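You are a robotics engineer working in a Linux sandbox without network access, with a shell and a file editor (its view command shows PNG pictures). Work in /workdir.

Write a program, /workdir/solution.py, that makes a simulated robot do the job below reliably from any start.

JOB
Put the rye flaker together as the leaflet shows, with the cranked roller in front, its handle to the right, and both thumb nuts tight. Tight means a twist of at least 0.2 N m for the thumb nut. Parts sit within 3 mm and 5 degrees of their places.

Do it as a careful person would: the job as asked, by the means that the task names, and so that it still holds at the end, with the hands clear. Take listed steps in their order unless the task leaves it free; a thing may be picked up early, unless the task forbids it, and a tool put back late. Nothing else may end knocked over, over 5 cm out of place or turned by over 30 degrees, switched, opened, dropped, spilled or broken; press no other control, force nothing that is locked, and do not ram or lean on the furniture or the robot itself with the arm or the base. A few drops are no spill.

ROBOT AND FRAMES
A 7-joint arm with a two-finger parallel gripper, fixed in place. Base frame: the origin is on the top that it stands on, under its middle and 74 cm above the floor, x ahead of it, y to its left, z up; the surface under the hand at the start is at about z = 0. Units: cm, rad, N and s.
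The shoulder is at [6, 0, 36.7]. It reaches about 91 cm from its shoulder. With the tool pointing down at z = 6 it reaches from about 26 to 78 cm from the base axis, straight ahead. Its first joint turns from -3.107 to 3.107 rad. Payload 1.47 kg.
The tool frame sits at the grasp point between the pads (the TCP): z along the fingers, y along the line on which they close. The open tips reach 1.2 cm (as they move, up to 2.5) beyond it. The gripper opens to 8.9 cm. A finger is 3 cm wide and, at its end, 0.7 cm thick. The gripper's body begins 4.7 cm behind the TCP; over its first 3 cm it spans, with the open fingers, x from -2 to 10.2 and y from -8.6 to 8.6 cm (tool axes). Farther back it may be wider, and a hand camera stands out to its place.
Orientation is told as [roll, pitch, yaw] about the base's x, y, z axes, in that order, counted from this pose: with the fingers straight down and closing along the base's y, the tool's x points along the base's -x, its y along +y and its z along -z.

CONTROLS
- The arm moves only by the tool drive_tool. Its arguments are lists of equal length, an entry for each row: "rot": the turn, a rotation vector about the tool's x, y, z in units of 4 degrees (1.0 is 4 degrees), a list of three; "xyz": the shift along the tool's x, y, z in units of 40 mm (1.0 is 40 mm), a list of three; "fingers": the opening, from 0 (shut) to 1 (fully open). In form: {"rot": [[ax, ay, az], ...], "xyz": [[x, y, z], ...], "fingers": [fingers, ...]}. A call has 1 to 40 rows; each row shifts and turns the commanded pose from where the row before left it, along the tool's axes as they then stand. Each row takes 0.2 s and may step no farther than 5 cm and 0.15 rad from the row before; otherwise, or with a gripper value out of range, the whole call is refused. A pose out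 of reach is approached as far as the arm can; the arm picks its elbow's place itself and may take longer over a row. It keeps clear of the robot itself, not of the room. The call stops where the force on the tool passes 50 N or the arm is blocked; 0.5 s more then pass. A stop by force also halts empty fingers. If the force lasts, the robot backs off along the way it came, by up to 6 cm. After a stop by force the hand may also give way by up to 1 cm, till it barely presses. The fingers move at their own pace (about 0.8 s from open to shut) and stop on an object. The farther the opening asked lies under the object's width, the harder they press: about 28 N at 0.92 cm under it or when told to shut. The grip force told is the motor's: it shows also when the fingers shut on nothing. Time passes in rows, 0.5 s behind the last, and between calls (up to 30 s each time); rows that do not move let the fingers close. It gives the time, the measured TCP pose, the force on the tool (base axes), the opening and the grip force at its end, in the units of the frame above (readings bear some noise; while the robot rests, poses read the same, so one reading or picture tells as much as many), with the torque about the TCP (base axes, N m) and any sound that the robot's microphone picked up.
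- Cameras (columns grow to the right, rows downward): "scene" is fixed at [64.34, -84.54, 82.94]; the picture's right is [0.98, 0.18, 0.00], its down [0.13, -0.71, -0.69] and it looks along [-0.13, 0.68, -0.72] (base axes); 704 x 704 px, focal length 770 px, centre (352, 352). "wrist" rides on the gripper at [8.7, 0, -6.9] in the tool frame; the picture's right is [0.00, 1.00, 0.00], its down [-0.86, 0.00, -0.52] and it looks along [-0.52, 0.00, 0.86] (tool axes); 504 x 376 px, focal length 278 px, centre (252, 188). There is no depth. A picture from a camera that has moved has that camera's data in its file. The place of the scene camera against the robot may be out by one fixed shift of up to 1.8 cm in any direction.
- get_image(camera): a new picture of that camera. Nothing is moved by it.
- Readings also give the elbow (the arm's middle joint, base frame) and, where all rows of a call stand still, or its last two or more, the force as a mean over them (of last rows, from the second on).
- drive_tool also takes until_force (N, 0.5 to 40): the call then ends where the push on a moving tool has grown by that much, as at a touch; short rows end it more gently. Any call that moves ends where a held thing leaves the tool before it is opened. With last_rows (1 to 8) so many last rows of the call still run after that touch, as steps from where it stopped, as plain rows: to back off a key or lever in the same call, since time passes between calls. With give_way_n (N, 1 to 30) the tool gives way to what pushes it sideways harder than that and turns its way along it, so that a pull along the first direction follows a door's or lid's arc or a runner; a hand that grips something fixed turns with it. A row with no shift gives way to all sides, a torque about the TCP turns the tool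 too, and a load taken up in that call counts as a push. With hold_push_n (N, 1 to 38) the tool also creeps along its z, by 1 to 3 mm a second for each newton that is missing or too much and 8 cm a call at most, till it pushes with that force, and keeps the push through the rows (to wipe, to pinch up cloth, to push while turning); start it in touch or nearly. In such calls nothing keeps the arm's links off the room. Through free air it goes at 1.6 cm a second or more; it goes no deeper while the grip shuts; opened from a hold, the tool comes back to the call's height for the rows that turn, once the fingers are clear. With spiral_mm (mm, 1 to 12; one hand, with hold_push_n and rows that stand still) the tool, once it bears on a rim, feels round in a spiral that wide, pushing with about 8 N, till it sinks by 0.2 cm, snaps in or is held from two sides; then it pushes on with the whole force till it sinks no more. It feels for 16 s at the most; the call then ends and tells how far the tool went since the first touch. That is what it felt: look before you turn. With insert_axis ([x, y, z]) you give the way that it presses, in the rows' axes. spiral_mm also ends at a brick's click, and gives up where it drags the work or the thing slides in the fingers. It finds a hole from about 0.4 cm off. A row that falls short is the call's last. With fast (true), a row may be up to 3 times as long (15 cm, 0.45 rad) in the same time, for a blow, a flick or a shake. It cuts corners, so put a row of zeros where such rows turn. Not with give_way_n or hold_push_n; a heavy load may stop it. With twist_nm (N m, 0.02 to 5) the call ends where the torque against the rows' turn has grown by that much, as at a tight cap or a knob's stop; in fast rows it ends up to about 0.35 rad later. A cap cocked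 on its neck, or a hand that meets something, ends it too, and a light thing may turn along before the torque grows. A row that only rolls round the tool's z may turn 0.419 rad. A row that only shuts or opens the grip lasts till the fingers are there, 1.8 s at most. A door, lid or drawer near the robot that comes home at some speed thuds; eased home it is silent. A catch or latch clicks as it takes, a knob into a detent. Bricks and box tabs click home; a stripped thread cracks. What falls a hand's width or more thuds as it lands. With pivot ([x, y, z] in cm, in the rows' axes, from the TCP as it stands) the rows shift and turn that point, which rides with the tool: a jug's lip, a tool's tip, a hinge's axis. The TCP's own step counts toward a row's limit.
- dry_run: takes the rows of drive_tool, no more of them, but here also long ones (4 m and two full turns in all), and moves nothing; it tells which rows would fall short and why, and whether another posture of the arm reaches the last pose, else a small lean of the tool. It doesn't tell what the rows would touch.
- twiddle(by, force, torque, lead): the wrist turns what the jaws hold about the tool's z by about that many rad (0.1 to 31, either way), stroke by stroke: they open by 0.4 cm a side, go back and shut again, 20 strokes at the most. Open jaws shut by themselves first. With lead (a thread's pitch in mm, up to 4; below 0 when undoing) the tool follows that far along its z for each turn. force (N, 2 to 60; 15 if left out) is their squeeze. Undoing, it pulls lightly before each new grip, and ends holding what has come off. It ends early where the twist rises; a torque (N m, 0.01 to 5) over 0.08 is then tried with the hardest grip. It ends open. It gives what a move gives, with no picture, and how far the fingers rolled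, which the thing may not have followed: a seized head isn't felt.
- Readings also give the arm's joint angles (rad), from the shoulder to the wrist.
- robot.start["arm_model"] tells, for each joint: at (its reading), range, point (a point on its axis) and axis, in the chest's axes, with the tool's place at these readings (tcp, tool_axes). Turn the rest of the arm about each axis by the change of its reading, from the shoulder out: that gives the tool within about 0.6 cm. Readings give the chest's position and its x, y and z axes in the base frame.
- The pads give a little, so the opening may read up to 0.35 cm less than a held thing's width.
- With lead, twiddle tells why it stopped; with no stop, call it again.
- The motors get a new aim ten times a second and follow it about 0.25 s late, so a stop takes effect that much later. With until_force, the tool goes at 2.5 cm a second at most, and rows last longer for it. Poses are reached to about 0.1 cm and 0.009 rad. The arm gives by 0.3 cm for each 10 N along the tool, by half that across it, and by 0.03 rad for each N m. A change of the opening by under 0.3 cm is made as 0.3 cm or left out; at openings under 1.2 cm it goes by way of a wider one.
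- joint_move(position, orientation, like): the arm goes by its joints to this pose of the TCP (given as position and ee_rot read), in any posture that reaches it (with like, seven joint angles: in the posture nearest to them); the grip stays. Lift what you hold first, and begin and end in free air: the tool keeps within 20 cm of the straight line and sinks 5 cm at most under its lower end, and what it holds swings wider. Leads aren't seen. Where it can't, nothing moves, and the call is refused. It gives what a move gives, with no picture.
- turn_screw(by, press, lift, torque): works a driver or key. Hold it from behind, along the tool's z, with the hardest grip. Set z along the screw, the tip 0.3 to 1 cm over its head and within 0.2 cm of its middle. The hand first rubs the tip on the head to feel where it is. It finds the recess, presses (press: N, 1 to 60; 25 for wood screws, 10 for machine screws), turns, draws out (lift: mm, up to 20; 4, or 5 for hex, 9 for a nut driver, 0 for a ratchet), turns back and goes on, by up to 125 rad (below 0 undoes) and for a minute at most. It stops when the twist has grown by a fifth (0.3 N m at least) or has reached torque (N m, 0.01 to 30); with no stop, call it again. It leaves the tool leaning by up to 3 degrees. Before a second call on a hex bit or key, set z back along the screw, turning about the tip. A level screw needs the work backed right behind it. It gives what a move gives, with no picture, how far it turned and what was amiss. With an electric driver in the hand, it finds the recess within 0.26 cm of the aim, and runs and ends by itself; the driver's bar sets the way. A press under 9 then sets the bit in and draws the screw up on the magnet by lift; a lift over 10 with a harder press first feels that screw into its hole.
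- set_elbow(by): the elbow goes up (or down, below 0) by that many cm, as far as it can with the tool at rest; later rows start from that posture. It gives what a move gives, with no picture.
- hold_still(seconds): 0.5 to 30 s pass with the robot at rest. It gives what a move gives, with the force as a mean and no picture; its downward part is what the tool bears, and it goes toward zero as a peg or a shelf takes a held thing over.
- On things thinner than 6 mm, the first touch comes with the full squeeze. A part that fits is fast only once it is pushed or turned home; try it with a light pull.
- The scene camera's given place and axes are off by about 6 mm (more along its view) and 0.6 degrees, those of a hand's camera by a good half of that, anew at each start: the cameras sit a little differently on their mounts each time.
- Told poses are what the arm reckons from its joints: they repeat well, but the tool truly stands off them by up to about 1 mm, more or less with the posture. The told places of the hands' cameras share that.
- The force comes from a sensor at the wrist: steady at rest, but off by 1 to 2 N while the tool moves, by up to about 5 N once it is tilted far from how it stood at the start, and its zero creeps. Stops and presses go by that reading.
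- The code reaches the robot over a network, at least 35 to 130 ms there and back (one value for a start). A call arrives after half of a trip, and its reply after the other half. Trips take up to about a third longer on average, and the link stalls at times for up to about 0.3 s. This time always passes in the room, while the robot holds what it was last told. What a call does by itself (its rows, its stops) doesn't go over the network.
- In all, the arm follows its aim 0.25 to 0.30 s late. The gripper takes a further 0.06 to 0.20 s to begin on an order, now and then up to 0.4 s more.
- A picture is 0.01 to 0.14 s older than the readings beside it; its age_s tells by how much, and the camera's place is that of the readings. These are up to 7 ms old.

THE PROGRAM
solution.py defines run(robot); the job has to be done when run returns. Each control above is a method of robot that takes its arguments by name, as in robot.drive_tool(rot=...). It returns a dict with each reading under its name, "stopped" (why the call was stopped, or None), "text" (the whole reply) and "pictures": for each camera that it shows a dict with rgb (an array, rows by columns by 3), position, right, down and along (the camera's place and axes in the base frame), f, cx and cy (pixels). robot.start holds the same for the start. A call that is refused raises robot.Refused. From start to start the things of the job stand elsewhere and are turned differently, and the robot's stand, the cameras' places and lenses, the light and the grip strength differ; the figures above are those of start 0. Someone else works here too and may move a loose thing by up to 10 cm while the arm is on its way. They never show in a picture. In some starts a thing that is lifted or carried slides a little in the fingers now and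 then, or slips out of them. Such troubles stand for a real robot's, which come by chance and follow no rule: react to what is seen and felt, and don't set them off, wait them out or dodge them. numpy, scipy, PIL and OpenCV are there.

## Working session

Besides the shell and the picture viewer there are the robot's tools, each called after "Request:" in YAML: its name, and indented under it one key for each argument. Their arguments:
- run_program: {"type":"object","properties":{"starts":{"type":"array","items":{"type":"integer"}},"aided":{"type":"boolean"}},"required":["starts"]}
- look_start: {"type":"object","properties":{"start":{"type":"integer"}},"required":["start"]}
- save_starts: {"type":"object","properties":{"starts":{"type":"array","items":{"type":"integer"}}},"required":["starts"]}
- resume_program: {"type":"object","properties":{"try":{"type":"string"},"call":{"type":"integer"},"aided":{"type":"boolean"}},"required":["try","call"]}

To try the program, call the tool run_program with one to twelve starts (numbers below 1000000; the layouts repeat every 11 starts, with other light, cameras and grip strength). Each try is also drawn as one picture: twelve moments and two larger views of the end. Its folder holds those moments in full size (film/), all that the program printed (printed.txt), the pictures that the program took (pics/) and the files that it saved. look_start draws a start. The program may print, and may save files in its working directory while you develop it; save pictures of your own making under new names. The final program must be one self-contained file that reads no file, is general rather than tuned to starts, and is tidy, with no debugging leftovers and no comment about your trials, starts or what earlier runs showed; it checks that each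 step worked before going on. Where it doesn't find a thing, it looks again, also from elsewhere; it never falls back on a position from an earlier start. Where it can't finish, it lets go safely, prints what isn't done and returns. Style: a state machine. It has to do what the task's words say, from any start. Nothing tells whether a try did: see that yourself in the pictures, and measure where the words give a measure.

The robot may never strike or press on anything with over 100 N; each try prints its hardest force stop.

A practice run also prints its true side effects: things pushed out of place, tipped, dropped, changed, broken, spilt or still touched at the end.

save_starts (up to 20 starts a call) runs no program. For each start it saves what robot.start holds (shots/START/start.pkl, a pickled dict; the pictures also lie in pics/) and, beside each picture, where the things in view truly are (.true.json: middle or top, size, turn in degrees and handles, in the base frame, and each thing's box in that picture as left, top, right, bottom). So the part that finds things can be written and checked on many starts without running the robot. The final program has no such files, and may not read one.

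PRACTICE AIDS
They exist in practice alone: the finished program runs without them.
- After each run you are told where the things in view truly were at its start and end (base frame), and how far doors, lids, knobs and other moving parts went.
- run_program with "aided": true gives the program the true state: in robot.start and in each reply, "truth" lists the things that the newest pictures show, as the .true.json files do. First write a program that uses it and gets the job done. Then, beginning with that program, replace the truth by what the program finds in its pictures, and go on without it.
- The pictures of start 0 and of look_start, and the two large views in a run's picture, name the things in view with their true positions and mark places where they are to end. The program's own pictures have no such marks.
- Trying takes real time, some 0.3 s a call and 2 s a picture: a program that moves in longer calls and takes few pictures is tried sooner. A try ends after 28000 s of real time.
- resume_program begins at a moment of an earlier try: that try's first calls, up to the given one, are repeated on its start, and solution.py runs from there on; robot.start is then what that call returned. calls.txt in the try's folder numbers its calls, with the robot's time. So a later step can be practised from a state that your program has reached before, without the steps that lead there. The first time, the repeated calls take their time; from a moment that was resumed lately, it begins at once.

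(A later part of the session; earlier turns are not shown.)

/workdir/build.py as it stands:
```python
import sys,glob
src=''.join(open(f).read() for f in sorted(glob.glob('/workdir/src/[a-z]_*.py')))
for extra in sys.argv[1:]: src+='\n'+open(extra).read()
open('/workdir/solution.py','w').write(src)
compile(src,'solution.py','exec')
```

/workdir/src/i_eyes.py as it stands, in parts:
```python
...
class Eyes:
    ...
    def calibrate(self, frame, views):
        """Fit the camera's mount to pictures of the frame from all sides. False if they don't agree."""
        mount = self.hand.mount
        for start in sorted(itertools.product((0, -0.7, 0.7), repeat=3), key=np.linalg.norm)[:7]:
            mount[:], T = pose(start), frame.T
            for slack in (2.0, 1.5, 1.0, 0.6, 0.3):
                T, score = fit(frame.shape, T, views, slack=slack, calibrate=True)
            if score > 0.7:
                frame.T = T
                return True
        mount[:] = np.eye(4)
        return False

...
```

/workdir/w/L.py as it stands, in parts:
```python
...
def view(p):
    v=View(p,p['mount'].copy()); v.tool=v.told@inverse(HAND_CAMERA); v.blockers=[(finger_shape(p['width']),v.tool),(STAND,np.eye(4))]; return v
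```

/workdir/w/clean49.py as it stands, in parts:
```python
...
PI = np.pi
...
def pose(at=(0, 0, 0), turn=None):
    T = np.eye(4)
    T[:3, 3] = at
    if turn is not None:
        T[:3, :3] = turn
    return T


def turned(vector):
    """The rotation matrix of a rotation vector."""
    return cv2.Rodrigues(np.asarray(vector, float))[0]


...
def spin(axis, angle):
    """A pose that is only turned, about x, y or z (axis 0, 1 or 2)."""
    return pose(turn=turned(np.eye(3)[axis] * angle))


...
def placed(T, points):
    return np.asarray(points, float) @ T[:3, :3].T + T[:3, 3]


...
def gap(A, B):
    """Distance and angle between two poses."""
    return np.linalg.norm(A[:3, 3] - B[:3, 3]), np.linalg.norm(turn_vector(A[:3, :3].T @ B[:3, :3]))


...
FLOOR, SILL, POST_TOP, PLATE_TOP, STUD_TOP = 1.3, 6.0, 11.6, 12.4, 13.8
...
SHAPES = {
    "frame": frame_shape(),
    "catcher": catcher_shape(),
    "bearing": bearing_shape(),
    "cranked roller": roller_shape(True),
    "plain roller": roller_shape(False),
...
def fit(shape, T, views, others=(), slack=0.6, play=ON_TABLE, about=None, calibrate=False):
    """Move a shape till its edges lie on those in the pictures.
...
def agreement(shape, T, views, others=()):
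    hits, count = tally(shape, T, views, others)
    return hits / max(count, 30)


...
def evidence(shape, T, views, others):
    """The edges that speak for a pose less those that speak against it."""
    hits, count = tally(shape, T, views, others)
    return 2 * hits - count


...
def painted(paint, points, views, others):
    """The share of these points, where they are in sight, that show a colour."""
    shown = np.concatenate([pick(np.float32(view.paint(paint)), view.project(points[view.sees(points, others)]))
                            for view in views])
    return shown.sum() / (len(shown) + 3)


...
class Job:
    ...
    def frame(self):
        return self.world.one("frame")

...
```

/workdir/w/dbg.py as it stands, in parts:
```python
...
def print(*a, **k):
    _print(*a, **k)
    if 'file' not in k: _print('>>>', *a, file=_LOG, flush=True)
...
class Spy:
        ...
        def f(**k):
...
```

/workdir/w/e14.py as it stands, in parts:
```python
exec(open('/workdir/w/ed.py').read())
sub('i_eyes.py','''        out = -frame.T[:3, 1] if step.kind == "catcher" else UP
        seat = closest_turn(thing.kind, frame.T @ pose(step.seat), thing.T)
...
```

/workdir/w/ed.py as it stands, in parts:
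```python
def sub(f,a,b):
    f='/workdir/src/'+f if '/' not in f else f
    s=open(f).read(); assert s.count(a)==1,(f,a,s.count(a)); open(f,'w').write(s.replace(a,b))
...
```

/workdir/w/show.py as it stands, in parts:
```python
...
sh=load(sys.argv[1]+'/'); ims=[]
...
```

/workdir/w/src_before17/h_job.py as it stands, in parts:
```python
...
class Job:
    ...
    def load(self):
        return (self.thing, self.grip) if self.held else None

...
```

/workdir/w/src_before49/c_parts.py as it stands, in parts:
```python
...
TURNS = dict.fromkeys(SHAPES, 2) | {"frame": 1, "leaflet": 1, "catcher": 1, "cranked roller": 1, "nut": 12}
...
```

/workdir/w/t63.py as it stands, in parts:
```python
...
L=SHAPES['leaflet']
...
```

```bash
cd /workdir && sed -n 1,303p src/d_vision.py
```

```text
# ---------------------------------------------------------------- pictures and edge fitting

# Ranges of warmth, greenness and brightness, each against the table's.
PAINTS = {
    "table": ((-0.14, 0.12), (-0.05, 0.05), (-0.9, 0.6)),
    "black": ((0.1, 0.58), (-0.1, 0.05), (-9, -0.1)),
    "pale": ((0.22, 0.64), (-0.08, 0.04), (-0.5, 9)),
    "wood": ((0.65, 1.35), (-0.02, 0.11), (-1.0, 9)),
    "bronze": ((0.5, 9), (0.085, 0.4), (-9, 9)),
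    "green": ((0.1, 0.75), (0.12, 9), (-9, 9)),
    "copper": ((0.4, 9), (-9, -0.025), (-9, 9)),
    "red": ((0.3, 9), (-9, -0.07), (-9, 9)),
    "blue": ((-9, 0.12), (-9, -0.035), (-9, 9)),
}
GLARE = {"pale": (240, 225, 0), "bronze": (240, 225, 0), "copper": (240, 0, 0)}  # shine hides the colour from here on


class View:
    """A picture and its camera. mount (a pose) corrects the told place of a hand camera."""

    def __init__(self, picture, mount=None, blockers=()):
        self.rgb = np.asarray(picture["rgb"], np.uint8)
        axes = np.array([picture["right"], picture["down"], picture["along"]], float).T
        self.told = pose(picture["position"], Rotation.from_matrix(axes).as_matrix())
        self.mount = np.eye(4) if mount is None else mount
        self.f = float(picture["f"])
        self.centre = np.array([picture["cx"], picture["cy"]], float) - 0.5
        self.size = np.array(self.rgb.shape[1::-1])
        self.blockers = list(blockers)
        root = np.sqrt(self.rgb.astype(np.float32) / 255)
        grey = root.mean(2, keepdims=True)
        colour = cv2.GaussianBlur(root - grey, (0, 0), 0.8)
        self.tones = cv2.GaussianBlur(grey, (0, 0), 0.5)[..., None] + 2.0 * colour

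    @property
    def camera(self):
        return self.told @ self.mount

    @property
    def eye(self):
        return self.camera[:3, 3]

    def colours(self):
        logs = np.log(cv2.GaussianBlur(self.rgb.astype(np.float32), (0, 0), 0.7) + 8)
        colours = logs @ np.float32([[1, -1 / 2, 1 / 3], [0, 1, 1 / 3], [-1, -1 / 2, 1 / 3]])
        warmth = colours[..., 0]
        return colours - np.median(colours[warmth < np.percentile(warmth, 5) + 0.1], axis=0)

    def paint(self, name):
        low, high = np.array(PAINTS[name]).T
        glare = np.all(self.rgb > GLARE.get(name, 255), axis=2)
        return (cv2.inRange(self.colours, low, high) > 0) | glare

    def table_points(self):
        """Places where the table's top shows."""
        patches = ndimage.label(ndimage.binary_opening(self.paint("table"), iterations=3))[0]
        large = np.bincount(patches.ravel()) > 1500
        large[0] = False
        return self.on_level(np.argwhere(large[patches][::4, ::4])[:, ::-1] * 4, 0)[:, :2]

    def silhouette(self):
        """The same view with no edges in it but those of the table's colour."""
        view = copy.copy(self)
        view.tones = cv2.GaussianBlur(np.float32(self.paint("table")), (0, 0), 1.0)[..., None]
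        return view

    def uncovered(self, others):
        """The pixels that show neither the hand nor the others."""
        mask = np.zeros(self.rgb.shape[:2], np.uint8)
        for shape, T in self.blockers + list(others):
            for solid in shape.solids:
                corners = placed(T, solid.corners)
                if np.any((corners - self.eye) @ self.camera[:3, 2] > 1):
                    outline = cv2.convexHull(np.clip(self.project(corners), -1e4, 1e4).astype(np.int32))
                    cv2.fillConvexPoly(mask, outline, 1)
        mask[[0, -1]] = mask[:, [0, -1]] = 1
        return cv2.dilate(mask, np.ones((5, 5))) == 0

    def project(self, points):
        q = placed(inverse(self.camera), points)
        return self.centre + self.f * q[..., :2] / np.maximum(q[..., 2:], 1e-3)

    def within(self, pixels, margin=0):
        return np.all((pixels >= margin) & (pixels <= self.size - 1 - margin), axis=-1)

    def rays(self, pixels):
        q = np.concatenate([(pixels - self.centre) / self.f, np.ones_like(pixels[..., :1])], -1)
        return q @ self.camera[:3, :3].T

    def on_level(self, pixels, z):
        rays = self.rays(np.asarray(pixels, float))
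        return self.eye + rays * (z - self.eye[2]) / np.minimum(rays[..., 2:], -1e-3)

    def sees(self, points, others=(), grown=0.15):
        """Which points are in the picture and hidden neither by the hand nor by the others."""
        seen = self.within(self.project(points), 4)
        for shape, T in self.blockers + list(others):
            back = inverse(T)
            eye, local = placed(back, self.eye), placed(back, points)
            way = local - eye
            t = np.clip(way @ (shape.middle - eye) / np.sum(way * way, 1), 0, 1)
            near = seen & (np.linalg.norm(eye + t[:, None] * way - shape.middle, axis=1) < shape.radius + 0.5)
            if near.any():
                seen[near] = shape.crossing(eye, local[near], grown) >= 1
        return seen


def pick(image, pixels):
    """The image's values at places between its pixels."""
    flat = pixels.reshape(-1, 2).astype(np.float32)
    count = len(flat)
    flat = np.vstack([flat, np.zeros((1024 - count % 1024, 2), np.float32)]).reshape(-1, 1024, 2)
    values = cv2.remap(image, flat, None, cv2.INTER_LINEAR, borderMode=cv2.BORDER_REPLICATE)
    return values.reshape((-1,) + image.shape[2:])[:count].reshape(pixels.shape[:-1] + image.shape[2:])


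def visible_edges(shape, T, view, others=()):
    """The edge points (in the shape's own axes) that the view shows, with their tangents."""
    eye = placed(inverse(T), view.eye)
    points, tangents = shape.edges(eye)
    way = points - eye
    far = np.linalg.norm(way, axis=1)
    keep = np.abs(np.sum(way * tangents, 1)) < 0.94 * far
    keep &= view.within(view.project(placed(T, points)), 4)
    keep[keep] = shape.crossing(eye, points[keep], -0.004) >= 1 - 0.01 / far[keep]
    keep[keep] = view.sees(placed(T, points[keep]), others)
    return points[keep], tangents[keep]


def find_edges(view, points, tangents, reach):
    """Look across the expected edges. Gives their normals, where they are found, and how clearly."""
    pixels = view.project(points)
    along = view.project(points + 0.01 * tangents) - pixels
    along /= np.linalg.norm(along, axis=1, keepdims=True) + 1e-9
    normals = along[:, ::-1] * (1, -1)
    steps = np.arange(-np.ceil(reach) - 1.5, np.ceil(reach) + 1.51, 0.5)
    grid = pixels[:, None] + steps[:, None] * normals[:, None]
    profile = sum(pick(view.tones, grid + k * along[:, None]) for k in (-1.2, 0, 1.2)) / 3
    slope = np.linalg.norm(profile[:, 2:] - profile[:, :-2], axis=2)
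    before, here, after, steps = slope[:, :-2], slope[:, 1:-1], slope[:, 2:], steps[2:-2]
    merit = np.sqrt(here) * ((here >= before) & (here > after)) * np.exp(-(steps / reach) ** 2)
    rows, best = np.arange(len(points)), merit.argmax(1)
    b, h, a = before[rows, best], here[rows, best], after[rows, best]
    offset = steps[best] + np.clip(0.25 * (b - a) / (b - 2 * h + a - 1e-9), -0.25, 0.25)
    clear = np.clip((h - 0.015) / 0.05, 0, 1) * (merit[rows, best] > 0)
    return normals, pixels + offset[:, None] * normals, clear


DOUBTFUL, LIKELY, SURE = 0.42, 0.58, 0.74  # scores of a search

# How far a thing may be off, along and about x, y and z.
ON_TABLE = (3.0, 3.0, 0.02, 0.001, 0.001, 0.5)
ANYHOW = (1.0, 1.0, 0.5, 0.2, 0.2, 0.3)
IN_SLOT = (0.3, 0.05, 0.02, 0.001, 0.001, 0.005)
IN_SEAT = (0.2, 0.2, 0.2, 0.03, 0.03, 0.03)
IN_HAND = (0.3, 0.04, 0.1, 0.005, 0.04, 0.005)
SAGGED = (0.001, 0.001, 0.3, 0.001, 0.001, 0.001)
SLIPPED = (0.3, 0.01, 0.5, 0.002, 0.1, 0.002)
MOUNT_PLAY = (0.3, 0.3, 0.3, 0.005, 0.005, 0.005)


def nudged(T, twist):
    return T @ pose(twist[:3], turned(twist[3:]))


def fit(shape, T, views, others=(), slack=0.6, play=ON_TABLE, about=None, calibrate=False):
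    """Move a shape till its edges lie on those in the pictures.

    slack: how far from their places the edges are looked for at first.
    play: how far it may be off along and about the axes of the pose `about` (upright if left out).
    With calibrate the camera's mount is fitted too. Gives the pose and the share of edges found.
    """
    about = pose(T[:3, 3]) if about is None else about
    rest = inverse(about) @ T
    stiff = 1 / np.r_[play, MOUNT_PLAY if calibrate else np.full(6, 1e-6)] ** 2
    total, mount = np.zeros(12), views[0].mount
    start = mount.copy()
    for share in (1.0, 0.8, 0.55, 0.35, 0.2, 0.0):
        found = []
        for view in views:
            points, tangents = visible_edges(shape, T, view, others)
            if len(points):
                world = placed(T, points)
                reach = max(2.0, share * slack * view.f / np.linalg.norm(world.mean(0) - view.eye))
                found.append((view, points, reach) + find_edges(view, world, tangents @ T[:3, :3].T, reach))
        if not found:
            return T, 0.0
        for _ in range(3):
            H, g = np.diag(stiff), -stiff * total
            for view, points, reach, normals, targets, clear in found:
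                world = placed(T, points)
                q = placed(inverse(view.camera), world)
                miss = np.sum(normals * (targets - view.project(world)), 1)
                pull = np.c_[normals, -np.sum(normals * q[:, :2], 1) / q[:, 2]] * view.f / q[:, 2:]
                own = pull @ view.camera[:3, :3].T @ about[:3, :3]
                J = np.hstack([own, np.cross(placed(inverse(about), world), own), -pull, np.cross(pull, q)])
                weight = 0.25 * clear / (1 + (miss / max(0.6, 0.3 * reach)) ** 2)
                H += J.T @ (J * weight[:, None])
                g += J.T @ (weight * miss)
            total += np.linalg.solve(H, g)
            T = nudged(about, total[:6]) @ rest
            if calibrate:
                mount[:] = nudged(start, total[6:])
    return T, agreement(shape, T, views, others)


def tally(shape, T, views, others):
    """How many of a shape's edge points the pictures show in their place, and how many they should."""
    hits = count = 0
    for view in views:
        points, tangents = visible_edges(shape, T, view, others)
        if len(points):
            world = placed(T, points)
            allowed = max(1.3, 0.07 * view.f / np.linalg.norm(world - view.eye, axis=1).mean())
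            normals, targets, clear = find_edges(view, world, tangents @ T[:3, :3].T, 2 * allowed)
            miss = np.sum(normals * (targets - view.project(world)), 1)
            hits += np.sum(clear * np.exp(-(miss / allowed) ** 4))
            count += len(points)
    return hits, count


def agreement(shape, T, views, others=()):
    hits, count = tally(shape, T, views, others)
    return hits / max(count, 30)


def traced(shape, T, view, others):
    """A copy of a placed shape whose edges are the ones that this picture shows on it."""
    dx, dy = (cv2.Sobel(view.tones, -1, *order) for order in ((1, 0), (0, 1)))
    pixels = np.argwhere(cv2.Canny(np.int16(1000 * dx), np.int16(1000 * dy), 120, 200))[:, ::-1].astype(float)
    dx, dy = pick(dx, pixels), pick(dy, pixels)
    heading = np.arctan2(2 * np.sum(dx * dy, 1), np.sum(dx * dx - dy * dy, 1)) / 2
    tangents = np.c_[-np.sin(heading), np.cos(heading)] @ view.camera[:3, :2].T
    _, pixels, clear = find_edges(view, view.eye + view.rays(pixels), tangents, 1.0)
    far = shape.crossing(placed(inverse(T), view.eye), placed(inverse(T), view.eye + view.rays(pixels)), 0.1)
    points = view.eye + view.rays(pixels) * np.minimum(far, 99.0)[:, None]
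    good = np.isfinite(far) & (clear > 0.5) & view.sees(points, others)
    across, along = (np.flatnonzero(good & ((np.abs(np.sin(heading)) > 0.5) == way)) for way in (True, False))
    keep = np.r_[across, along[::len(along) // (len(across) + 1) + 1]]  # edges across the picture tell of a slide
    found = copy.copy(shape)
    found.solids, found.points, found.tangents = [], placed(inverse(T), points[keep]), tangents[keep] @ T[:3, :3]
    return found


def best_of(fits):
    return max(fits, key=lambda found: found[1])


def evidence(shape, T, views, others):
    """The edges that speak for a pose less those that speak against it."""
    hits, count = tally(shape, T, views, others)
    return 2 * hits - count


def likeliest(shape, fits, views, others):
    """The best of some fits; of those that are nearly as good, the one that accounts for most edges."""
    close = [found for found in fits if found[1] >= 0.85 * best_of(fits)[1]]
    return max(close, key=lambda found: evidence(shape, found[0], views, others))


def painted(paint, points, views, others):
    """The share of these points, where they are in sight, that show a colour."""
    shown = np.concatenate([pick(np.float32(view.paint(paint)), view.project(points[view.sees(points, others)]))
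                            for view in views])
    return shown.sum() / (len(shown) + 3)


def coloured(kind, T, views, others):
    return painted(COLOURS[kind], placed(T, SHAPES[kind].filling), views, others)


def mark_points(kind):
    return circle(np.array(MARKS[kind][1]), UP, 0.4, 12)[0]


def marked(kind, T, views, others):
    """Whether a thing's mark, if it has one, shows where this pose has it."""
    return kind not in MARKS or painted(MARKS[kind][0], placed(T, mark_points(kind)), views, others) > 0.25


def turned_over(T):
    """The catcher's pose with its top and bottom exchanged."""
    return T @ pose((0, 0, 3.4)) @ spin(1, PI)


def rim_up(T, views):
    """The catcher's outline is much the same upside down: its pose is turned over if its light rim shows on top."""
    over = turned_over(T)
    across = placed(over, [[(s * x, y, 3.4) for x in np.linspace(2.0, 3.0, 9)] for s in SIDES for y in range(-4, 5)])
    tones = np.vstack([pick(view.tones, view.project(across)).mean(2) for view in views])
    return over if T[2, 2] < -0.7 and np.median(tones.max(1) - tones[:, 0]) > 0.04 else T


def closest_turn(kind, T, like):
    """Of the poses in which the thing looks as at T, the one nearest to another."""
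    count = 360 if kind == "nut" and abs(T[2, 2]) > 0.9 else min(TURNS[kind], 2)
    return min((T @ spin(2, 2 * PI * k / count) for k in range(count)), key=lambda U: gap(U, like)[1])
```

```bash
cd /workdir && cat > w/t89.py <<'E'
exec(open('/workdir/w/L.py').read())
# front against back of the frame in the four calibration pictures
for r in sorted(glob.glob('/workdir/runs/04[4-8]_*/shots.pkl')+glob.glob('/workdir/runs/050_*/shots.pkl'))[int(sys.argv[1])::2]:
    run=r.split('/')[3]; sh=load(run+'/')
    if 'things' not in sh[-1]: continue
    c=[i for i,p in enumerate(sh) if p['state']=='calibrate'][-4:]
    if not c or c[-1]+1>=len(sh): continue
    nxt=sh[c[-1]+1]; F=dict(nxt['things'])['frame']
    views=[view(dict(sh[i],mount=nxt['mount'])) for i in c]; S=SHAPES['frame']; G=F@spin(2,PI)
    foot=np.array([(x,y,FLOOR) for x in np.linspace(-5,5,11) for y in np.linspace(-11,-8,4)])
    tb=lambda T: painted('table',placed(T,foot),views,[(S,T@pose((0,0,-.5)))])
    print(run,'agree %.2f/%.2f evid %d/%d table %.2f/%.2f'%(agreement(S,F,views),agreement(S,G,views),evidence(S,F,views,()),evidence(S,G,views,()),tb(F),tb(G)),flush=True)
E
(python3 w/t89.py 0 > w/o0.txt 2>&1 & python3 w/t89.py 1 > w/o1.txt 2>&1; wait); cat w/o0.txt w/o1.txt | sort | tail -60; python3 w/show.py 050_start113 10,11,12,13 1.3
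```

```text
                       ~~~~~~~~~~~~~~~~~~~^^^^^^^^^
    nxt=sh[c[-1]+1]; F=dict(nxt['things'])['frame']
  File "/workdir/w/t89.py", line 8, in <module>
044_start72 agree 0.79/0.67 evid 3090/1841 table 0.00/0.83
044_start74 agree 0.82/0.70 evid 3428/2123 table 0.00/0.93
044_start77 agree 0.90/0.77 evid 4267/2880 table 0.00/0.92
044_start78 agree 0.89/0.75 evid 4032/2594 table 0.00/0.97
046_start78 agree 0.89/0.75 evid 4003/2561 table 0.00/0.97
046_start79 agree 0.88/0.76 evid 4084/2746 table 0.00/0.95
046_start80 agree 0.85/0.73 evid 3800/2512 table 0.00/0.87
046_start81 agree 0.75/0.64 evid 2594/1405 table 0.00/0.85
046_start82 agree 0.90/0.76 evid 4192/2790 table 0.00/0.94
046_start83 agree 0.83/0.70 evid 3503/2172 table 0.00/0.83
046_start84 agree 0.73/0.62 evid 2528/1286 table 0.00/0.90
046_start85 agree 0.85/0.73 evid 3798/2422 table 0.00/0.92
046_start86 agree 0.92/0.78 evid 4355/2899 table 0.00/0.97
046_start87 agree 0.86/0.74 evid 3818/2489 table 0.00/0.87
046_start88 agree 0.84/0.71 evid 3672/2264 table 0.00/0.93
047_start81 agree 0.75/0.64 evid 2595/1405 table 0.00/0.87
047_start83 agree 0.83/0.70 evid 3453/2146 table 0.00/0.81
047_start89 agree 0.86/0.72 evid 3785/2336 table 0.00/0.95
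047_start90 agree 0.85/0.73 evid 3652/2447 table 0.00/0.92
047_start91 agree 0.88/0.76 evid 4079/2763 table 0.00/0.84
047_start92 agree 0.77/0.65 evid 2750/1552 table 0.00/0.91
047_start94 agree 0.83/0.71 evid 3465/2188 table 0.00/0.84
047_start96 agree 0.82/0.70 evid 3508/2150 table 0.00/0.93
047_start98 agree 0.87/0.76 evid 4074/2801 table 0.00/0.83
048_start101 agree 0.87/0.76 evid 4012/2749 table 0.00/0.91
048_start103 agree 0.81/0.69 evid 3206/1913 table 0.00/0.88
048_start105 agree 0.89/0.76 evid 4105/2779 table 0.00/0.82
048_start107 agree 0.89/0.75 evid 4133/2704 table 0.00/0.94
048_start92 agree 0.77/0.65 evid 2723/1532 table 0.00/0.91
048_start99 agree 0.86/0.73 evid 3919/2532 table 0.00/0.91
KeyError: 'frame'
Traceback (most recent call last):
```

View /workdir/w/a.png

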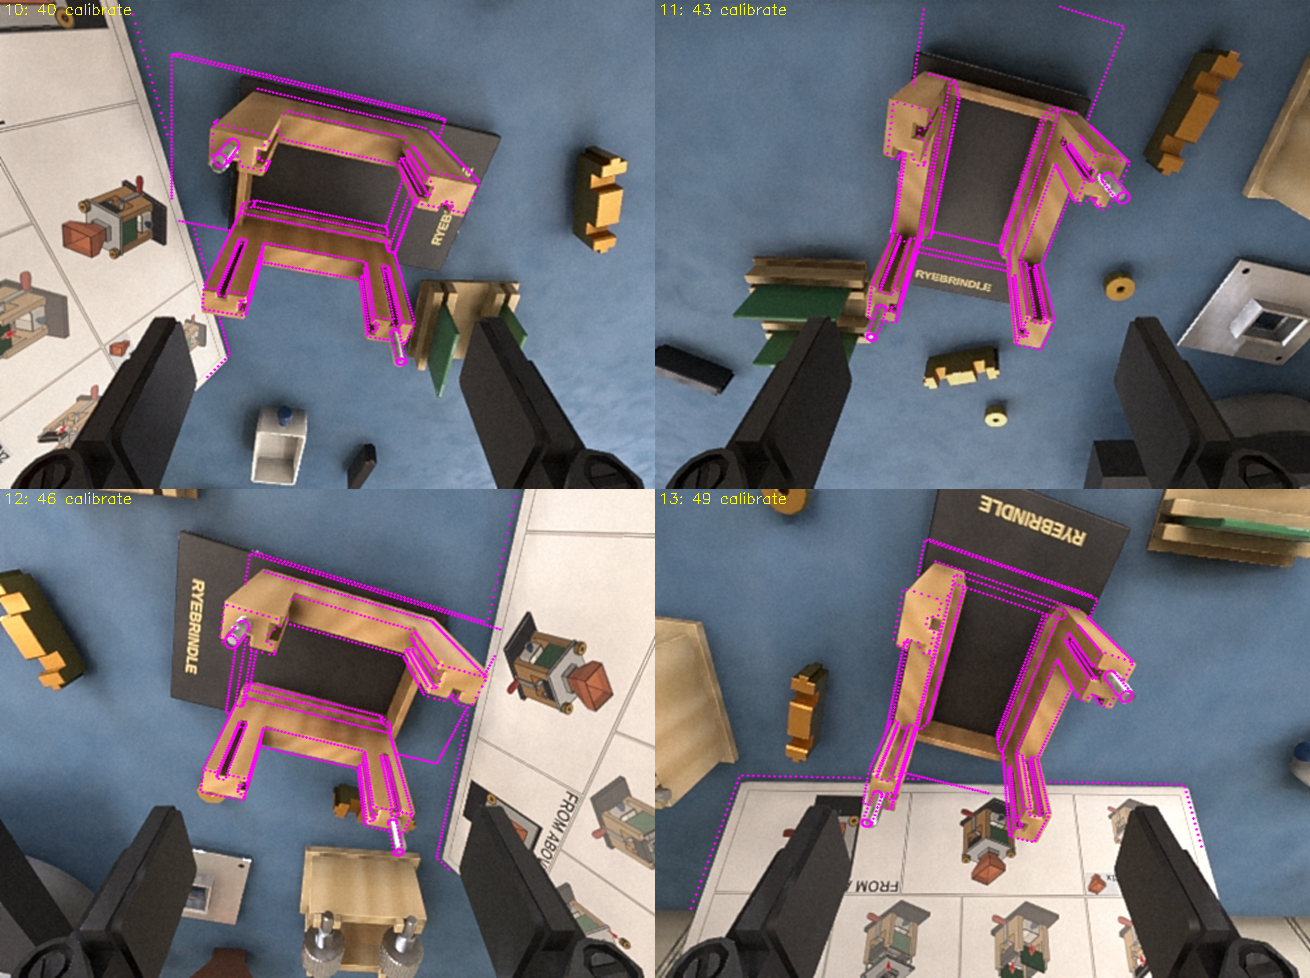

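```bash
cd /workdir && cat > w/t90.py <<'E'
exec(open('/workdir/w/L.py').read())
# scores of right and of wrong calibrations: the mount and the frame are put off on purpose
rng=np.random.default_rng(int(sys.argv[1]))
runs=['046_start81','046_start84','047_start92','044_start72','050_start113','048_start93','048_start105','047_start95']
for run in runs[int(sys.argv[1])::2]:
    sh=load(run+'/'); c=[i for i,p in enumerate(sh) if p['state']=='calibrate'][-4:]
    nxt=sh[c[-1]+1]; F=dict(nxt['things'])['frame']; M=nxt['mount']; S=SHAPES['frame']
    if '113' in run: F=F@spin(2,PI)
    out=[]
    for k in range(12):
        mount=M@pose(rng.normal(0,.8,3),turned(rng.normal(0,.008,3)))
        views=[view(sh[i]) for i in c]
        for v in views: v.mount=mount
        T=F@pose((*rng.normal(0,.8,2),0))@spin(2,rng.normal(0,.04)+PI*(k%2))
        for slack in (2.0,1.5,1.0,0.6,0.3):
            T,score=fit(S,T,views,slack=slack,calibrate=True)
            T=max((T,T@spin(2,PI)),key=lambda U:evidence(S,U,views,()))
        out.append('%.2f(%.1f%s)'%(score,gap(mount,M)[0],' FLIP' if gap(T,F)[1]>1 else ''))
    print(run,M[:3,3],*out,flush=True)
E
(python3 w/t90.py 0 > w/o0.txt 2>&1 & python3 w/t90.py 1 > w/o1.txt 2>&1; wait); cat w/o0.txt w/o1.txt; for f in runs/0[34]*/log.txt; do grep -a -B7 "^    mount" $f | grep -a "fit frame" | tail -1 | awk '{print $4}'; done | sort | uniq -c
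```

```text
046_start81 [ 0.04  0.13 -0.19] 0.75(0.0) 0.75(0.1) 0.75(0.1) 0.75(0.0) 0.75(0.1) 0.75(0.0) 0.75(0.0) 0.75(0.0) 0.75(0.1) 0.75(0.0) 0.75(0.0) 0.75(0.1)
047_start92 [ 0.    0.37 -0.61] 0.31(2.0) 0.77(0.0) 0.77(0.0) 0.77(0.0) 0.77(0.1) 0.77(0.1) 0.77(0.1) 0.77(0.1) 0.77(0.0) 0.30(0.8) 0.77(0.1) 0.77(0.2)
050_start113 [ 0.   -0.12 -0.24] 0.82(0.2) 0.82(0.0) 0.82(0.0) 0.82(0.2) 0.82(0.0) 0.82(0.1) 0.42(2.0) 0.82(0.2) 0.82(0.1) 0.23(0.7) 0.82(0.1) 0.82(0.1)
048_start105 [ 0.2   0.   -0.34] 0.88(0.0) 0.89(0.1) 0.89(0.0) 0.89(0.0) 0.89(0.0) 0.89(0.1) 0.89(0.1) 0.89(0.0) 0.47(1.1) 0.89(0.0) 0.89(0.1) 0.89(0.1)
046_start84 [ 0.14  0.09 -0.14] 0.73(0.0) 0.73(0.0) 0.33(0.9) 0.73(0.0) 0.73(0.0) 0.73(0.0) 0.73(0.0) 0.73(0.2) 0.73(0.1) 0.73(0.1) 0.73(0.2) 0.73(0.1)
044_start72 [-0.08  0.01 -0.44] 0.79(0.1) 0.28(1.7) 0.79(0.0) 0.79(0.0) 0.79(0.1) 0.79(0.2) 0.79(0.1) 0.79(0.1) 0.79(0.1) 0.79(0.1) 0.79(0.1) 0.79(0.0)
048_start93 [ 0.53 -0.35 -0.06] 0.89(0.1) 0.89(0.0) 0.89(0.0) 0.89(0.1) 0.89(0.0) 0.89(0.1) 0.89(0.0) 0.89(0.1) 0.89(0.0) 0.89(0.0) 0.89(0.1) 0.89(0.1)
047_start95 [ 0.41  0.13 -0.09] 0.89(0.0) 0.89(0.2) 0.89(0.1) 0.89(0.0) 0.89(0.1) 0.89(0.1) 0.89(0.0) 0.89(0.0) 0.89(0.0) 0.89(0.1) 0.89(0.1) 0.89(0.0)
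      1 0.25
      2 0.73
      2 0.74
      3 0.75
      3 0.77
      1 0.79
      1 0.80
      3 0.81
      5 0.82
      4 0.83
      3 0.84
      5 0.85
      6 0.86
      6 0.87
      8 0.88
     13 0.89
      2 0.90
      2 0.91
      1 0.92
      2 0.93
```

```bash
cd /workdir && python3 - <<'E'
exec(open('w/ed.py').read())
sub('i_eyes.py','''        """Fit the camera's mount to pictures of the frame from all sides. False if they don't agree."""
''','''        """Fit the camera's mount to pictures of the frame from all sides. False if they don't agree.

        The frame's posts look the same from the front and from the back, so both ways round are tried.
        """
''')
sub('i_eyes.py','''calibrate=True)
            if score > 0.7:
''','''calibrate=True)
                T = max((T, T @ spin(2, PI)), key=lambda U: evidence(frame.shape, U, views, ()))
            if score > 0.62:
''')
sub('d_vision.py','''    """Of the poses in which the thing looks as at T, the one nearest to another."""
    count = 360 if kind == "nut" and abs(T[2, 2]) > 0.9 else min(TURNS[kind], 2)
''','''    """Of the poses in which the thing looks much as at T, the one nearest to another."""
    count = 360 if kind == "nut" and abs(T[2, 2]) > 0.9 else 2 if kind == "frame" else min(TURNS[kind], 2)
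''')
E
awk 'length>120' src/*.py; python3 build.py w/dbg.py w/dbg2.py; sed -n '/^class Hunt/,$p' src/d_vision.py; sed -n 143,281p src/c_parts.py
```

```text
class Hunt:
    """Looks for a fallen thing that may lie on or against others, in any turn.

    Its colour in the views carves out a hull in space. Poses are bred to fit into that hull, and the
    best of them are fitted by their edges.
    """

    def __init__(self, kind, views, things):
        self.kind, self.shape, self.views = kind, SHAPES[kind], views
        self.others = [(thing.shape, thing.T) for thing in things]
        alike = [(thing.shape, thing.T) for thing in things
                 if COLOURS[kind] in (COLOURS[thing.kind], {"frame": "black"}.get(thing.kind))]
        self.own = [np.float32(np.maximum(view.paint(COLOURS[kind]) & view.uncovered(alike),
                                          0.6 * (~view.paint("table") & view.uncovered(self.others))))
                    for view in views]
        self.rng = np.random.default_rng(0)

    def carve(self, masks, low, high, step):
        """For each cell of a box, the share of the views onto it in which it shows on the mask."""
        grid = np.stack(np.meshgrid(*(np.arange(a, b, step) for a, b in zip(low, high)), indexing="ij"), -1)
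        points = grid.reshape(-1, 3)
        pixels = [view.project(points) for view in self.views]
        shown = np.array([pick(mask, at) * view.within(at) for mask, view, at in zip(masks, self.views, pixels)])
        some, hull = shown.sum(0) > 1.1, np.zeros(len(points))
        seen = np.array([view.sees(points[some], self.others, 0.0) for view in self.views])
        hull[some] = ((shown[:, some] * seen).sum(0) / (seen.sum(0) + 0.5)) ** 2
        return hull.reshape(grid.shape[:3])

    def places(self, cells):
        """The three places over these cells that have most of the thing's colour."""
        low, high = cells.min(0) + 0.5 * UP, cells.max(0) + 17 * UP
        hull = ndimage.gaussian_filter(self.carve(self.own, low, high, 1.0), 0.2 * self.shape.radius, mode="constant")
        over = np.round(cells - low)[:, :2].astype(int).clip(0, np.array(hull.shape[:2]) - 1)
        columns = hull[over[:, 0], over[:, 1]]
        for _ in range(3):
            k, z = np.unravel_index(columns.argmax(), columns.shape)
            yield cells[k] + (z + 0.5) * UP
            columns[np.linalg.norm(cells - cells[k], axis=1) < self.shape.radius + 2] = 0

    def breed(self, at):
        """Poses near this place that lie low and fill the hull well, the best first."""
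        shape, radius, rng, count = self.shape, self.shape.radius, self.rng, 300
        step, low, high = radius / 16, np.maximum(at - 1.8 * radius, (-MAP, -MAP, 0)), at + 1.8 * radius
        hull, pivot = self.carve(self.own, low, high, step), shape.filling.mean(0)
        shell = rng.uniform(shape.low - 4 * step, shape.high + 4 * step, (3000, 3))
        shell = shell[np.abs(shape.distance(shell) - 3 * step) < step][:80]
        terms = [(1.0, hull, np.vstack([shape.filling, rng.permutation(shape.probes)[:60]])), (-0.55, hull, shell)]
        if self.kind in MARKS:
            masks = [np.float32(view.paint(MARKS[self.kind][0])) for view in self.views]
            terms.append((0.4, self.carve(masks, low, high, step), mark_points(self.kind)))
        turns, shifts = Rotation.random(count, random_state=0).as_matrix(), np.tile(at, (count, 1))
        for blur in (3.0, 2.0, 1.2, 0.7):
            soft = [(w, ndimage.gaussian_filter(cells, blur, mode="constant"), body) for w, cells, body in terms]
            merit = np.full(count, -np.inf)
            for attempt in range(50):
                size = (attempt > 0) * blur * rng.exponential(0.6, (count, 1))
                R = Rotation.from_rotvec(0.1 * size * rng.normal(size=(count, 3))).as_matrix() @ turns
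                t = np.clip(shifts + step * size * rng.normal(size=(count, 3)), low, high)
                fill = -0.05 * t[:, 2] / radius
                for weight, cells, body in soft:
                    places = (R @ (body - pivot).T + (t - low)[..., None]) / step
                    fill += weight * ndimage.map_coordinates(cells, places.transpose(1, 0, 2), order=1).mean(1)
                better = fill > merit
                turns[better], shifts[better], merit[better] = R[better], t[better], fill[better]
        return [pose(shifts[k], turns[k]) @ pose(-pivot) for k in np.argsort(-merit)]

    def settle(self, T):
        for slack in (0.15 * self.shape.radius, 0.4):
            T, _ = fit(self.shape, T, self.views, self.others, slack, ANYHOW, pose(placed(T, self.shape.middle)))
        return right_way_up(self.kind, T), likeness(self.kind, T, self.views, self.others)

    def near(self, at):
        """The best pose near a place, and its score."""
        starts, filling = [], self.shape.filling
        for T in self.breed(at):
            fresh = all(self.shape.distance(placed(inverse(U) @ T, filling)).max() > 0.1 * self.shape.radius
                        for U in starts)
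            if fresh and len(starts) < 8:
                starts.append(T)
        return likeliest(self.shape, [self.settle(T) for T in starts], self.views, self.others)
    return [lie for _, lie in ranked_lies(kind)[kind in ("cranked roller", "panel"):]]


def better_lies(kind, T):
    """The lies that are nearer to upright than the pose T is, and after them the one that it has."""
    if CARRIER.get(kind) == "rest":
        return [resting(kind, roll_of(kind, T))]
    ranked = ranked_lies(kind)
    ranked += [(turns, lie @ spin(2, PI)) for turns, lie in ranked if TURNS[kind] > 1 and abs(lie[2, 2]) < 0.9]
    rank, own = max(ranked, key=lambda way: way[1][2, :3] @ T[2, :3])
    return [lie for turns, lie in ranked if turns < rank] + [own]


def roll_of(kind, T):
    """How far a roller is turned about its axle: it is gripped and seated with its crank as it is."""
    return spin(0, np.arctan2(T[2, 1], T[2, 2]) * (CARRIER.get(kind) == "rest"))


def right_way_up(kind, T):
    """Of the poses in which a thing looks as at T, the most upright."""
    if kind == "plain roller":
        return T @ inverse(roll_of(kind, T))
    if kind in ("keeper", "panel") and T[2, 2] < 0:
        return T @ pose(2 * SHAPES[kind].middle) @ spin(0, PI)
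    return T


# The leaflet's steps in their order: a part, its seat in the frame's axes, and how high over
# the seat it first meets its guides.
Step = collections.namedtuple("Step", "kind seat entry")
STEPS = ([Step("catcher", (0, 0, FLOOR), 1.2)]
         + [Step("bearing", (s * 4.4, 0, SILL), 5.6) for s in SIDES]
         + [Step("cranked roller", (0, -2.05, 8.5), 1.4), Step("plain roller", (0, 2.05, 8.5), 1.4)]
         + [Step("keeper", (s * 4.4, 0, 9.0), 2.6) for s in SIDES]
         + [Step("panel", (0, s * 5.0, SILL), 5.6) for s in SIDES]
         + [Step("plate", (0, 0, POST_TOP), 2.2)]
         + [Step("nut", (*(s * STUD), PLATE_TOP), 1.4) for s in SIDES]
         + [Step("hopper", (0, 0, PLATE_TOP), 1.4)])

# Ways to pinch a part, in its own axes: the line on which the fingers close, the point between the
# pads, the width there, the lowest height for the tips on the upright part, how far the tips reach
# past the point, and how much less this way is liked.
Pinch = collections.namedtuple("Pinch", "closing point width low past cost", defaults=(1.2, 0.0))
ALONG_X, ALONG_Y, ALONG_Z = np.eye(3)
DRUM_ENDS = Pinch(ALONG_X, (0, 0, 0), 3.0, -9, past=-1.0, cost=0.3)
DRUM = Pinch(ALONG_Y, (0, 0, 0), 4.0, -1.4, past=1.4)
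PINCHES = {
    "catcher": [Pinch(ALONG_X, (0, y, 1.7), 5.6, 0.7, cost=0.1 * abs(y + 2)) for y in (-3.8, -2, 0, 2, 3.8)]
    + [Pinch(ALONG_Y, (x, y, 2.4), width, 1.2, past=0.9, cost=2)
       for x in (-0.5, 0, 0.5) for y, width in ((5.4, 0.2), (-6.4, 2.2))]
    + [Pinch(ALONG_X, (s * 2.7, y, 2.2), 0.2, 1.0, cost=2) for s in SIDES for y in (-2, 0, 2)]
    + [Pinch(ALONG_Y, (x, s * 5.4, 2.9), 0.2, 1.2, past=0.5, cost=4) for s in SIDES for x in (-1.1, -0.7, 0.7, 1.1)]
    + [Pinch(ALONG_X, (s * 2.7, y, 2.9), 0.2, 1.2, past=0.5, cost=4) for s in SIDES for y in (-3.8, -3.3, 3.3, 3.8)]
    + [Pinch(ALONG_Z, (s * 2.3, y, 1.7), 3.4, 0, cost=1) for s in SIDES for y in (-3.5, -1.5, 0.5)],
    "bearing": [Pinch(ALONG_X, (0, y, 1.5), 1.6, 0.8, cost=abs(y)) for y in (0, -1.5, 1.5)]
    + [Pinch(ALONG_Y, (0, 0, 1.5), 7.9, 0.4, cost=2), Pinch(ALONG_Z, (0, 0, 1.5), 3.0, 0, cost=1)],
    "cranked roller": [DRUM, DRUM_ENDS],
    "plain roller": [DRUM, DRUM_ENDS],
    "keeper": [Pinch(ALONG_X, (0, y, 1.25), 1.6, 0.7, cost=abs(y)) for y in (0, -1.5, 1.5)]
    + [Pinch(ALONG_Y, (0, 0, 1.25), 7.9, 0.3, cost=2)]
    + [Pinch(ALONG_Z, (0, y, 1.25), 2.5, 0, cost=1 + 0.3 * abs(y)) for y in (0, -2, 2)],
    "panel": [Pinch(ALONG_Y, (x, 0, 4.9), 0.4, 4.05, cost=abs(x)) for x in (0, -1.5, 1.5)]
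    + [Pinch(ALONG_X, (0, 0, 3.6), 7.9, 2.6, cost=2)]
    + [Pinch(ALONG_Z, (x, 0, 2.8), 5.6, 0, cost=1 + 0.3 * abs(x)) for x in (0, -2, 2)],
    "plate": [Pinch(ALONG_X, (0, 0, 1.5), 3.9, 1.0), Pinch(ALONG_Y, (0, 0, 1.5), 5.3, 1.0, cost=0.1)],
    "nut": [Pinch(placed(spin(2, k * PI / 6), ALONG_X), (0, 0, 1.0), 2.6, 0.35) for k in range(6)],
    "hopper": [Pinch(ALONG_X, (0, y, 5.9), 5.54, 4.7, cost=0.5 * abs(y)) for y in (0, -2, 2)]
    + [Pinch(ALONG_Y, (0, s * 4.52, 6.3), 0.1, 5.3, cost=2) for s in SIDES]
    + [Pinch(ALONG_Y, (x, s * 4.52, 6.5), 0.1, 5.3, past=0.0, cost=3) for s in SIDES for x in (-1.2, -0.7, 0.7, 1.2)]
    + [Pinch(ALONG_X, (s * 2.72, y, 6.3), 0.1, 5.3, cost=2) for s in SIDES for y in (-2, 0, 2)]
    + [Pinch(ALONG_Y, (0, 0, 0.1), 4.4, 0, cost=3), Pinch(ALONG_X, (0, 0, 0.1), 3.0, 0, cost=3)],
}


@functools.lru_cache(maxsize=None)
def odd_pinches(kind):
    """The usual pinches, and others all over a part wherever two of its faces lie opposite."""
    shape, found = SHAPES[kind], list(PINCHES[kind])
    for normal in np.unique(np.round(shape.planes[:, :3], 4), axis=0):
        near, far = (eye + shape.crossing(eye, shape.filling)[:, None] * (shape.filling - eye)
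                     for eye in (1000 * normal, -1000 * normal))
        square = np.minimum(shape.distance(near + 0.1 * normal), shape.distance(far - 0.1 * normal)) > 0.097
        found += [Pinch(normal, (a + b) / 2, (a - b) @ normal, 0) for a, b in zip(near[square], far[square])]
    return [pinch for pinch in found if pinch.width < 8]


# ---------------------------------------------------------------- the robot's own shapes

FULL_OPEN = 8.88
FINGERS_DOWN = pose(turn=np.diag([-1.0, 1.0, -1.0]))
HAND_CAMERA = pose((8.66, 0, -6.91), np.array([[0, -0.856, -0.517], [1, 0, 0], [0, -0.517, 0.856]]))
STAND = Shape([box((-14.0, 13.7), (-13.0, 22.0), (6.5, 10.0)), rod((0, 0, 0), (0, 0, 6.5), 11.2),
               rod((6, 0, 10), (6, 0, 42), 6.5)], step=0.8)


def tip_reach(width):
    """How far the finger tips stand beyond the TCP at this opening."""
    return np.sqrt(5.5 ** 2 - (width / 2 - 0.85) ** 2) - 3.0


def slab(half_x, outline):
    return loft([(-half_x, y, z) for y, z in outline], [(half_x, y, z) for y, z in outline])


def body_shape():
    """The hand without its fingers, with the camera on its bracket."""
    camera = [(7.3, -7.9), (9.6, -6.6), (10.9, -8.7), (8.7, -10.1)]
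    bracket = [(3.3, -12.3), (3.3, -11.0), (8.0, -8.3), (8.5, -9.5)]
    solids = [loft(oblong(span(2.4), span(5.0), -4.7), oblong(span(3.8), span(5.0), -15.0)),
              box((-5.6, -2.9), 1.5, (-12.0, -8.3))]
    for half_y, outline in ((1.3, camera), (0.6, bracket)):
        solids.append(loft([(x, -half_y, z) for x, z in outline], [(x, half_y, z) for x, z in outline]))
    return Shape(solids, step=0.8)


BODY = body_shape()


@functools.lru_cache(maxsize=None)
def fingers_at(width):
    h, e = width / 2, tip_reach(width)
    knuckle = [(h + 0.5, e - 4.2), (h + 1.7, e - 4.1), (h + 5.1, e - 6.6), (h + 4.3, e - 8.8), (h + 0.5, e - 5.2)]
    link = [(h + 0.5, e - 4.2), (h + 1.6, e - 5.0), (2.6, -6.8), (1.4, -6.4)]
    solids = []
    for s in SIDES:
        solids += [box(1.55, (s * h, s * (h + 0.75)), (e - 4.2, e)),
                   box(0.95, (s * (h + 0.75), s * (h + 1.4)), (e - 4.2, e - 1.0)),
                   slab(1.3, [(s * y, z) for y, z in knuckle]),
                   slab(1.4, [(s * y, z) for y, z in link])]
    return Shape(solids, step=0.45)


def finger_shape(width):
    return fingers_at(round(float(np.clip(width, 0.1, FULL_OPEN)), 1))


def tool_pose(at, yaw, pitch=0.0, roll=0.0):
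    """Fingers down, turned by yaw; a pitch above 0 swings them toward the side of the camera."""
    return pose(at) @ spin(2, yaw) @ spin(0, roll) @ spin(1, pitch) @ FINGERS_DOWN
```

```bash
cd /workdir && python3 build.py && cp solution.py w/clean51.py && python3 -c "
import ast; ast.parse(open('solution.py').read())"
```

```text
(no output)
```

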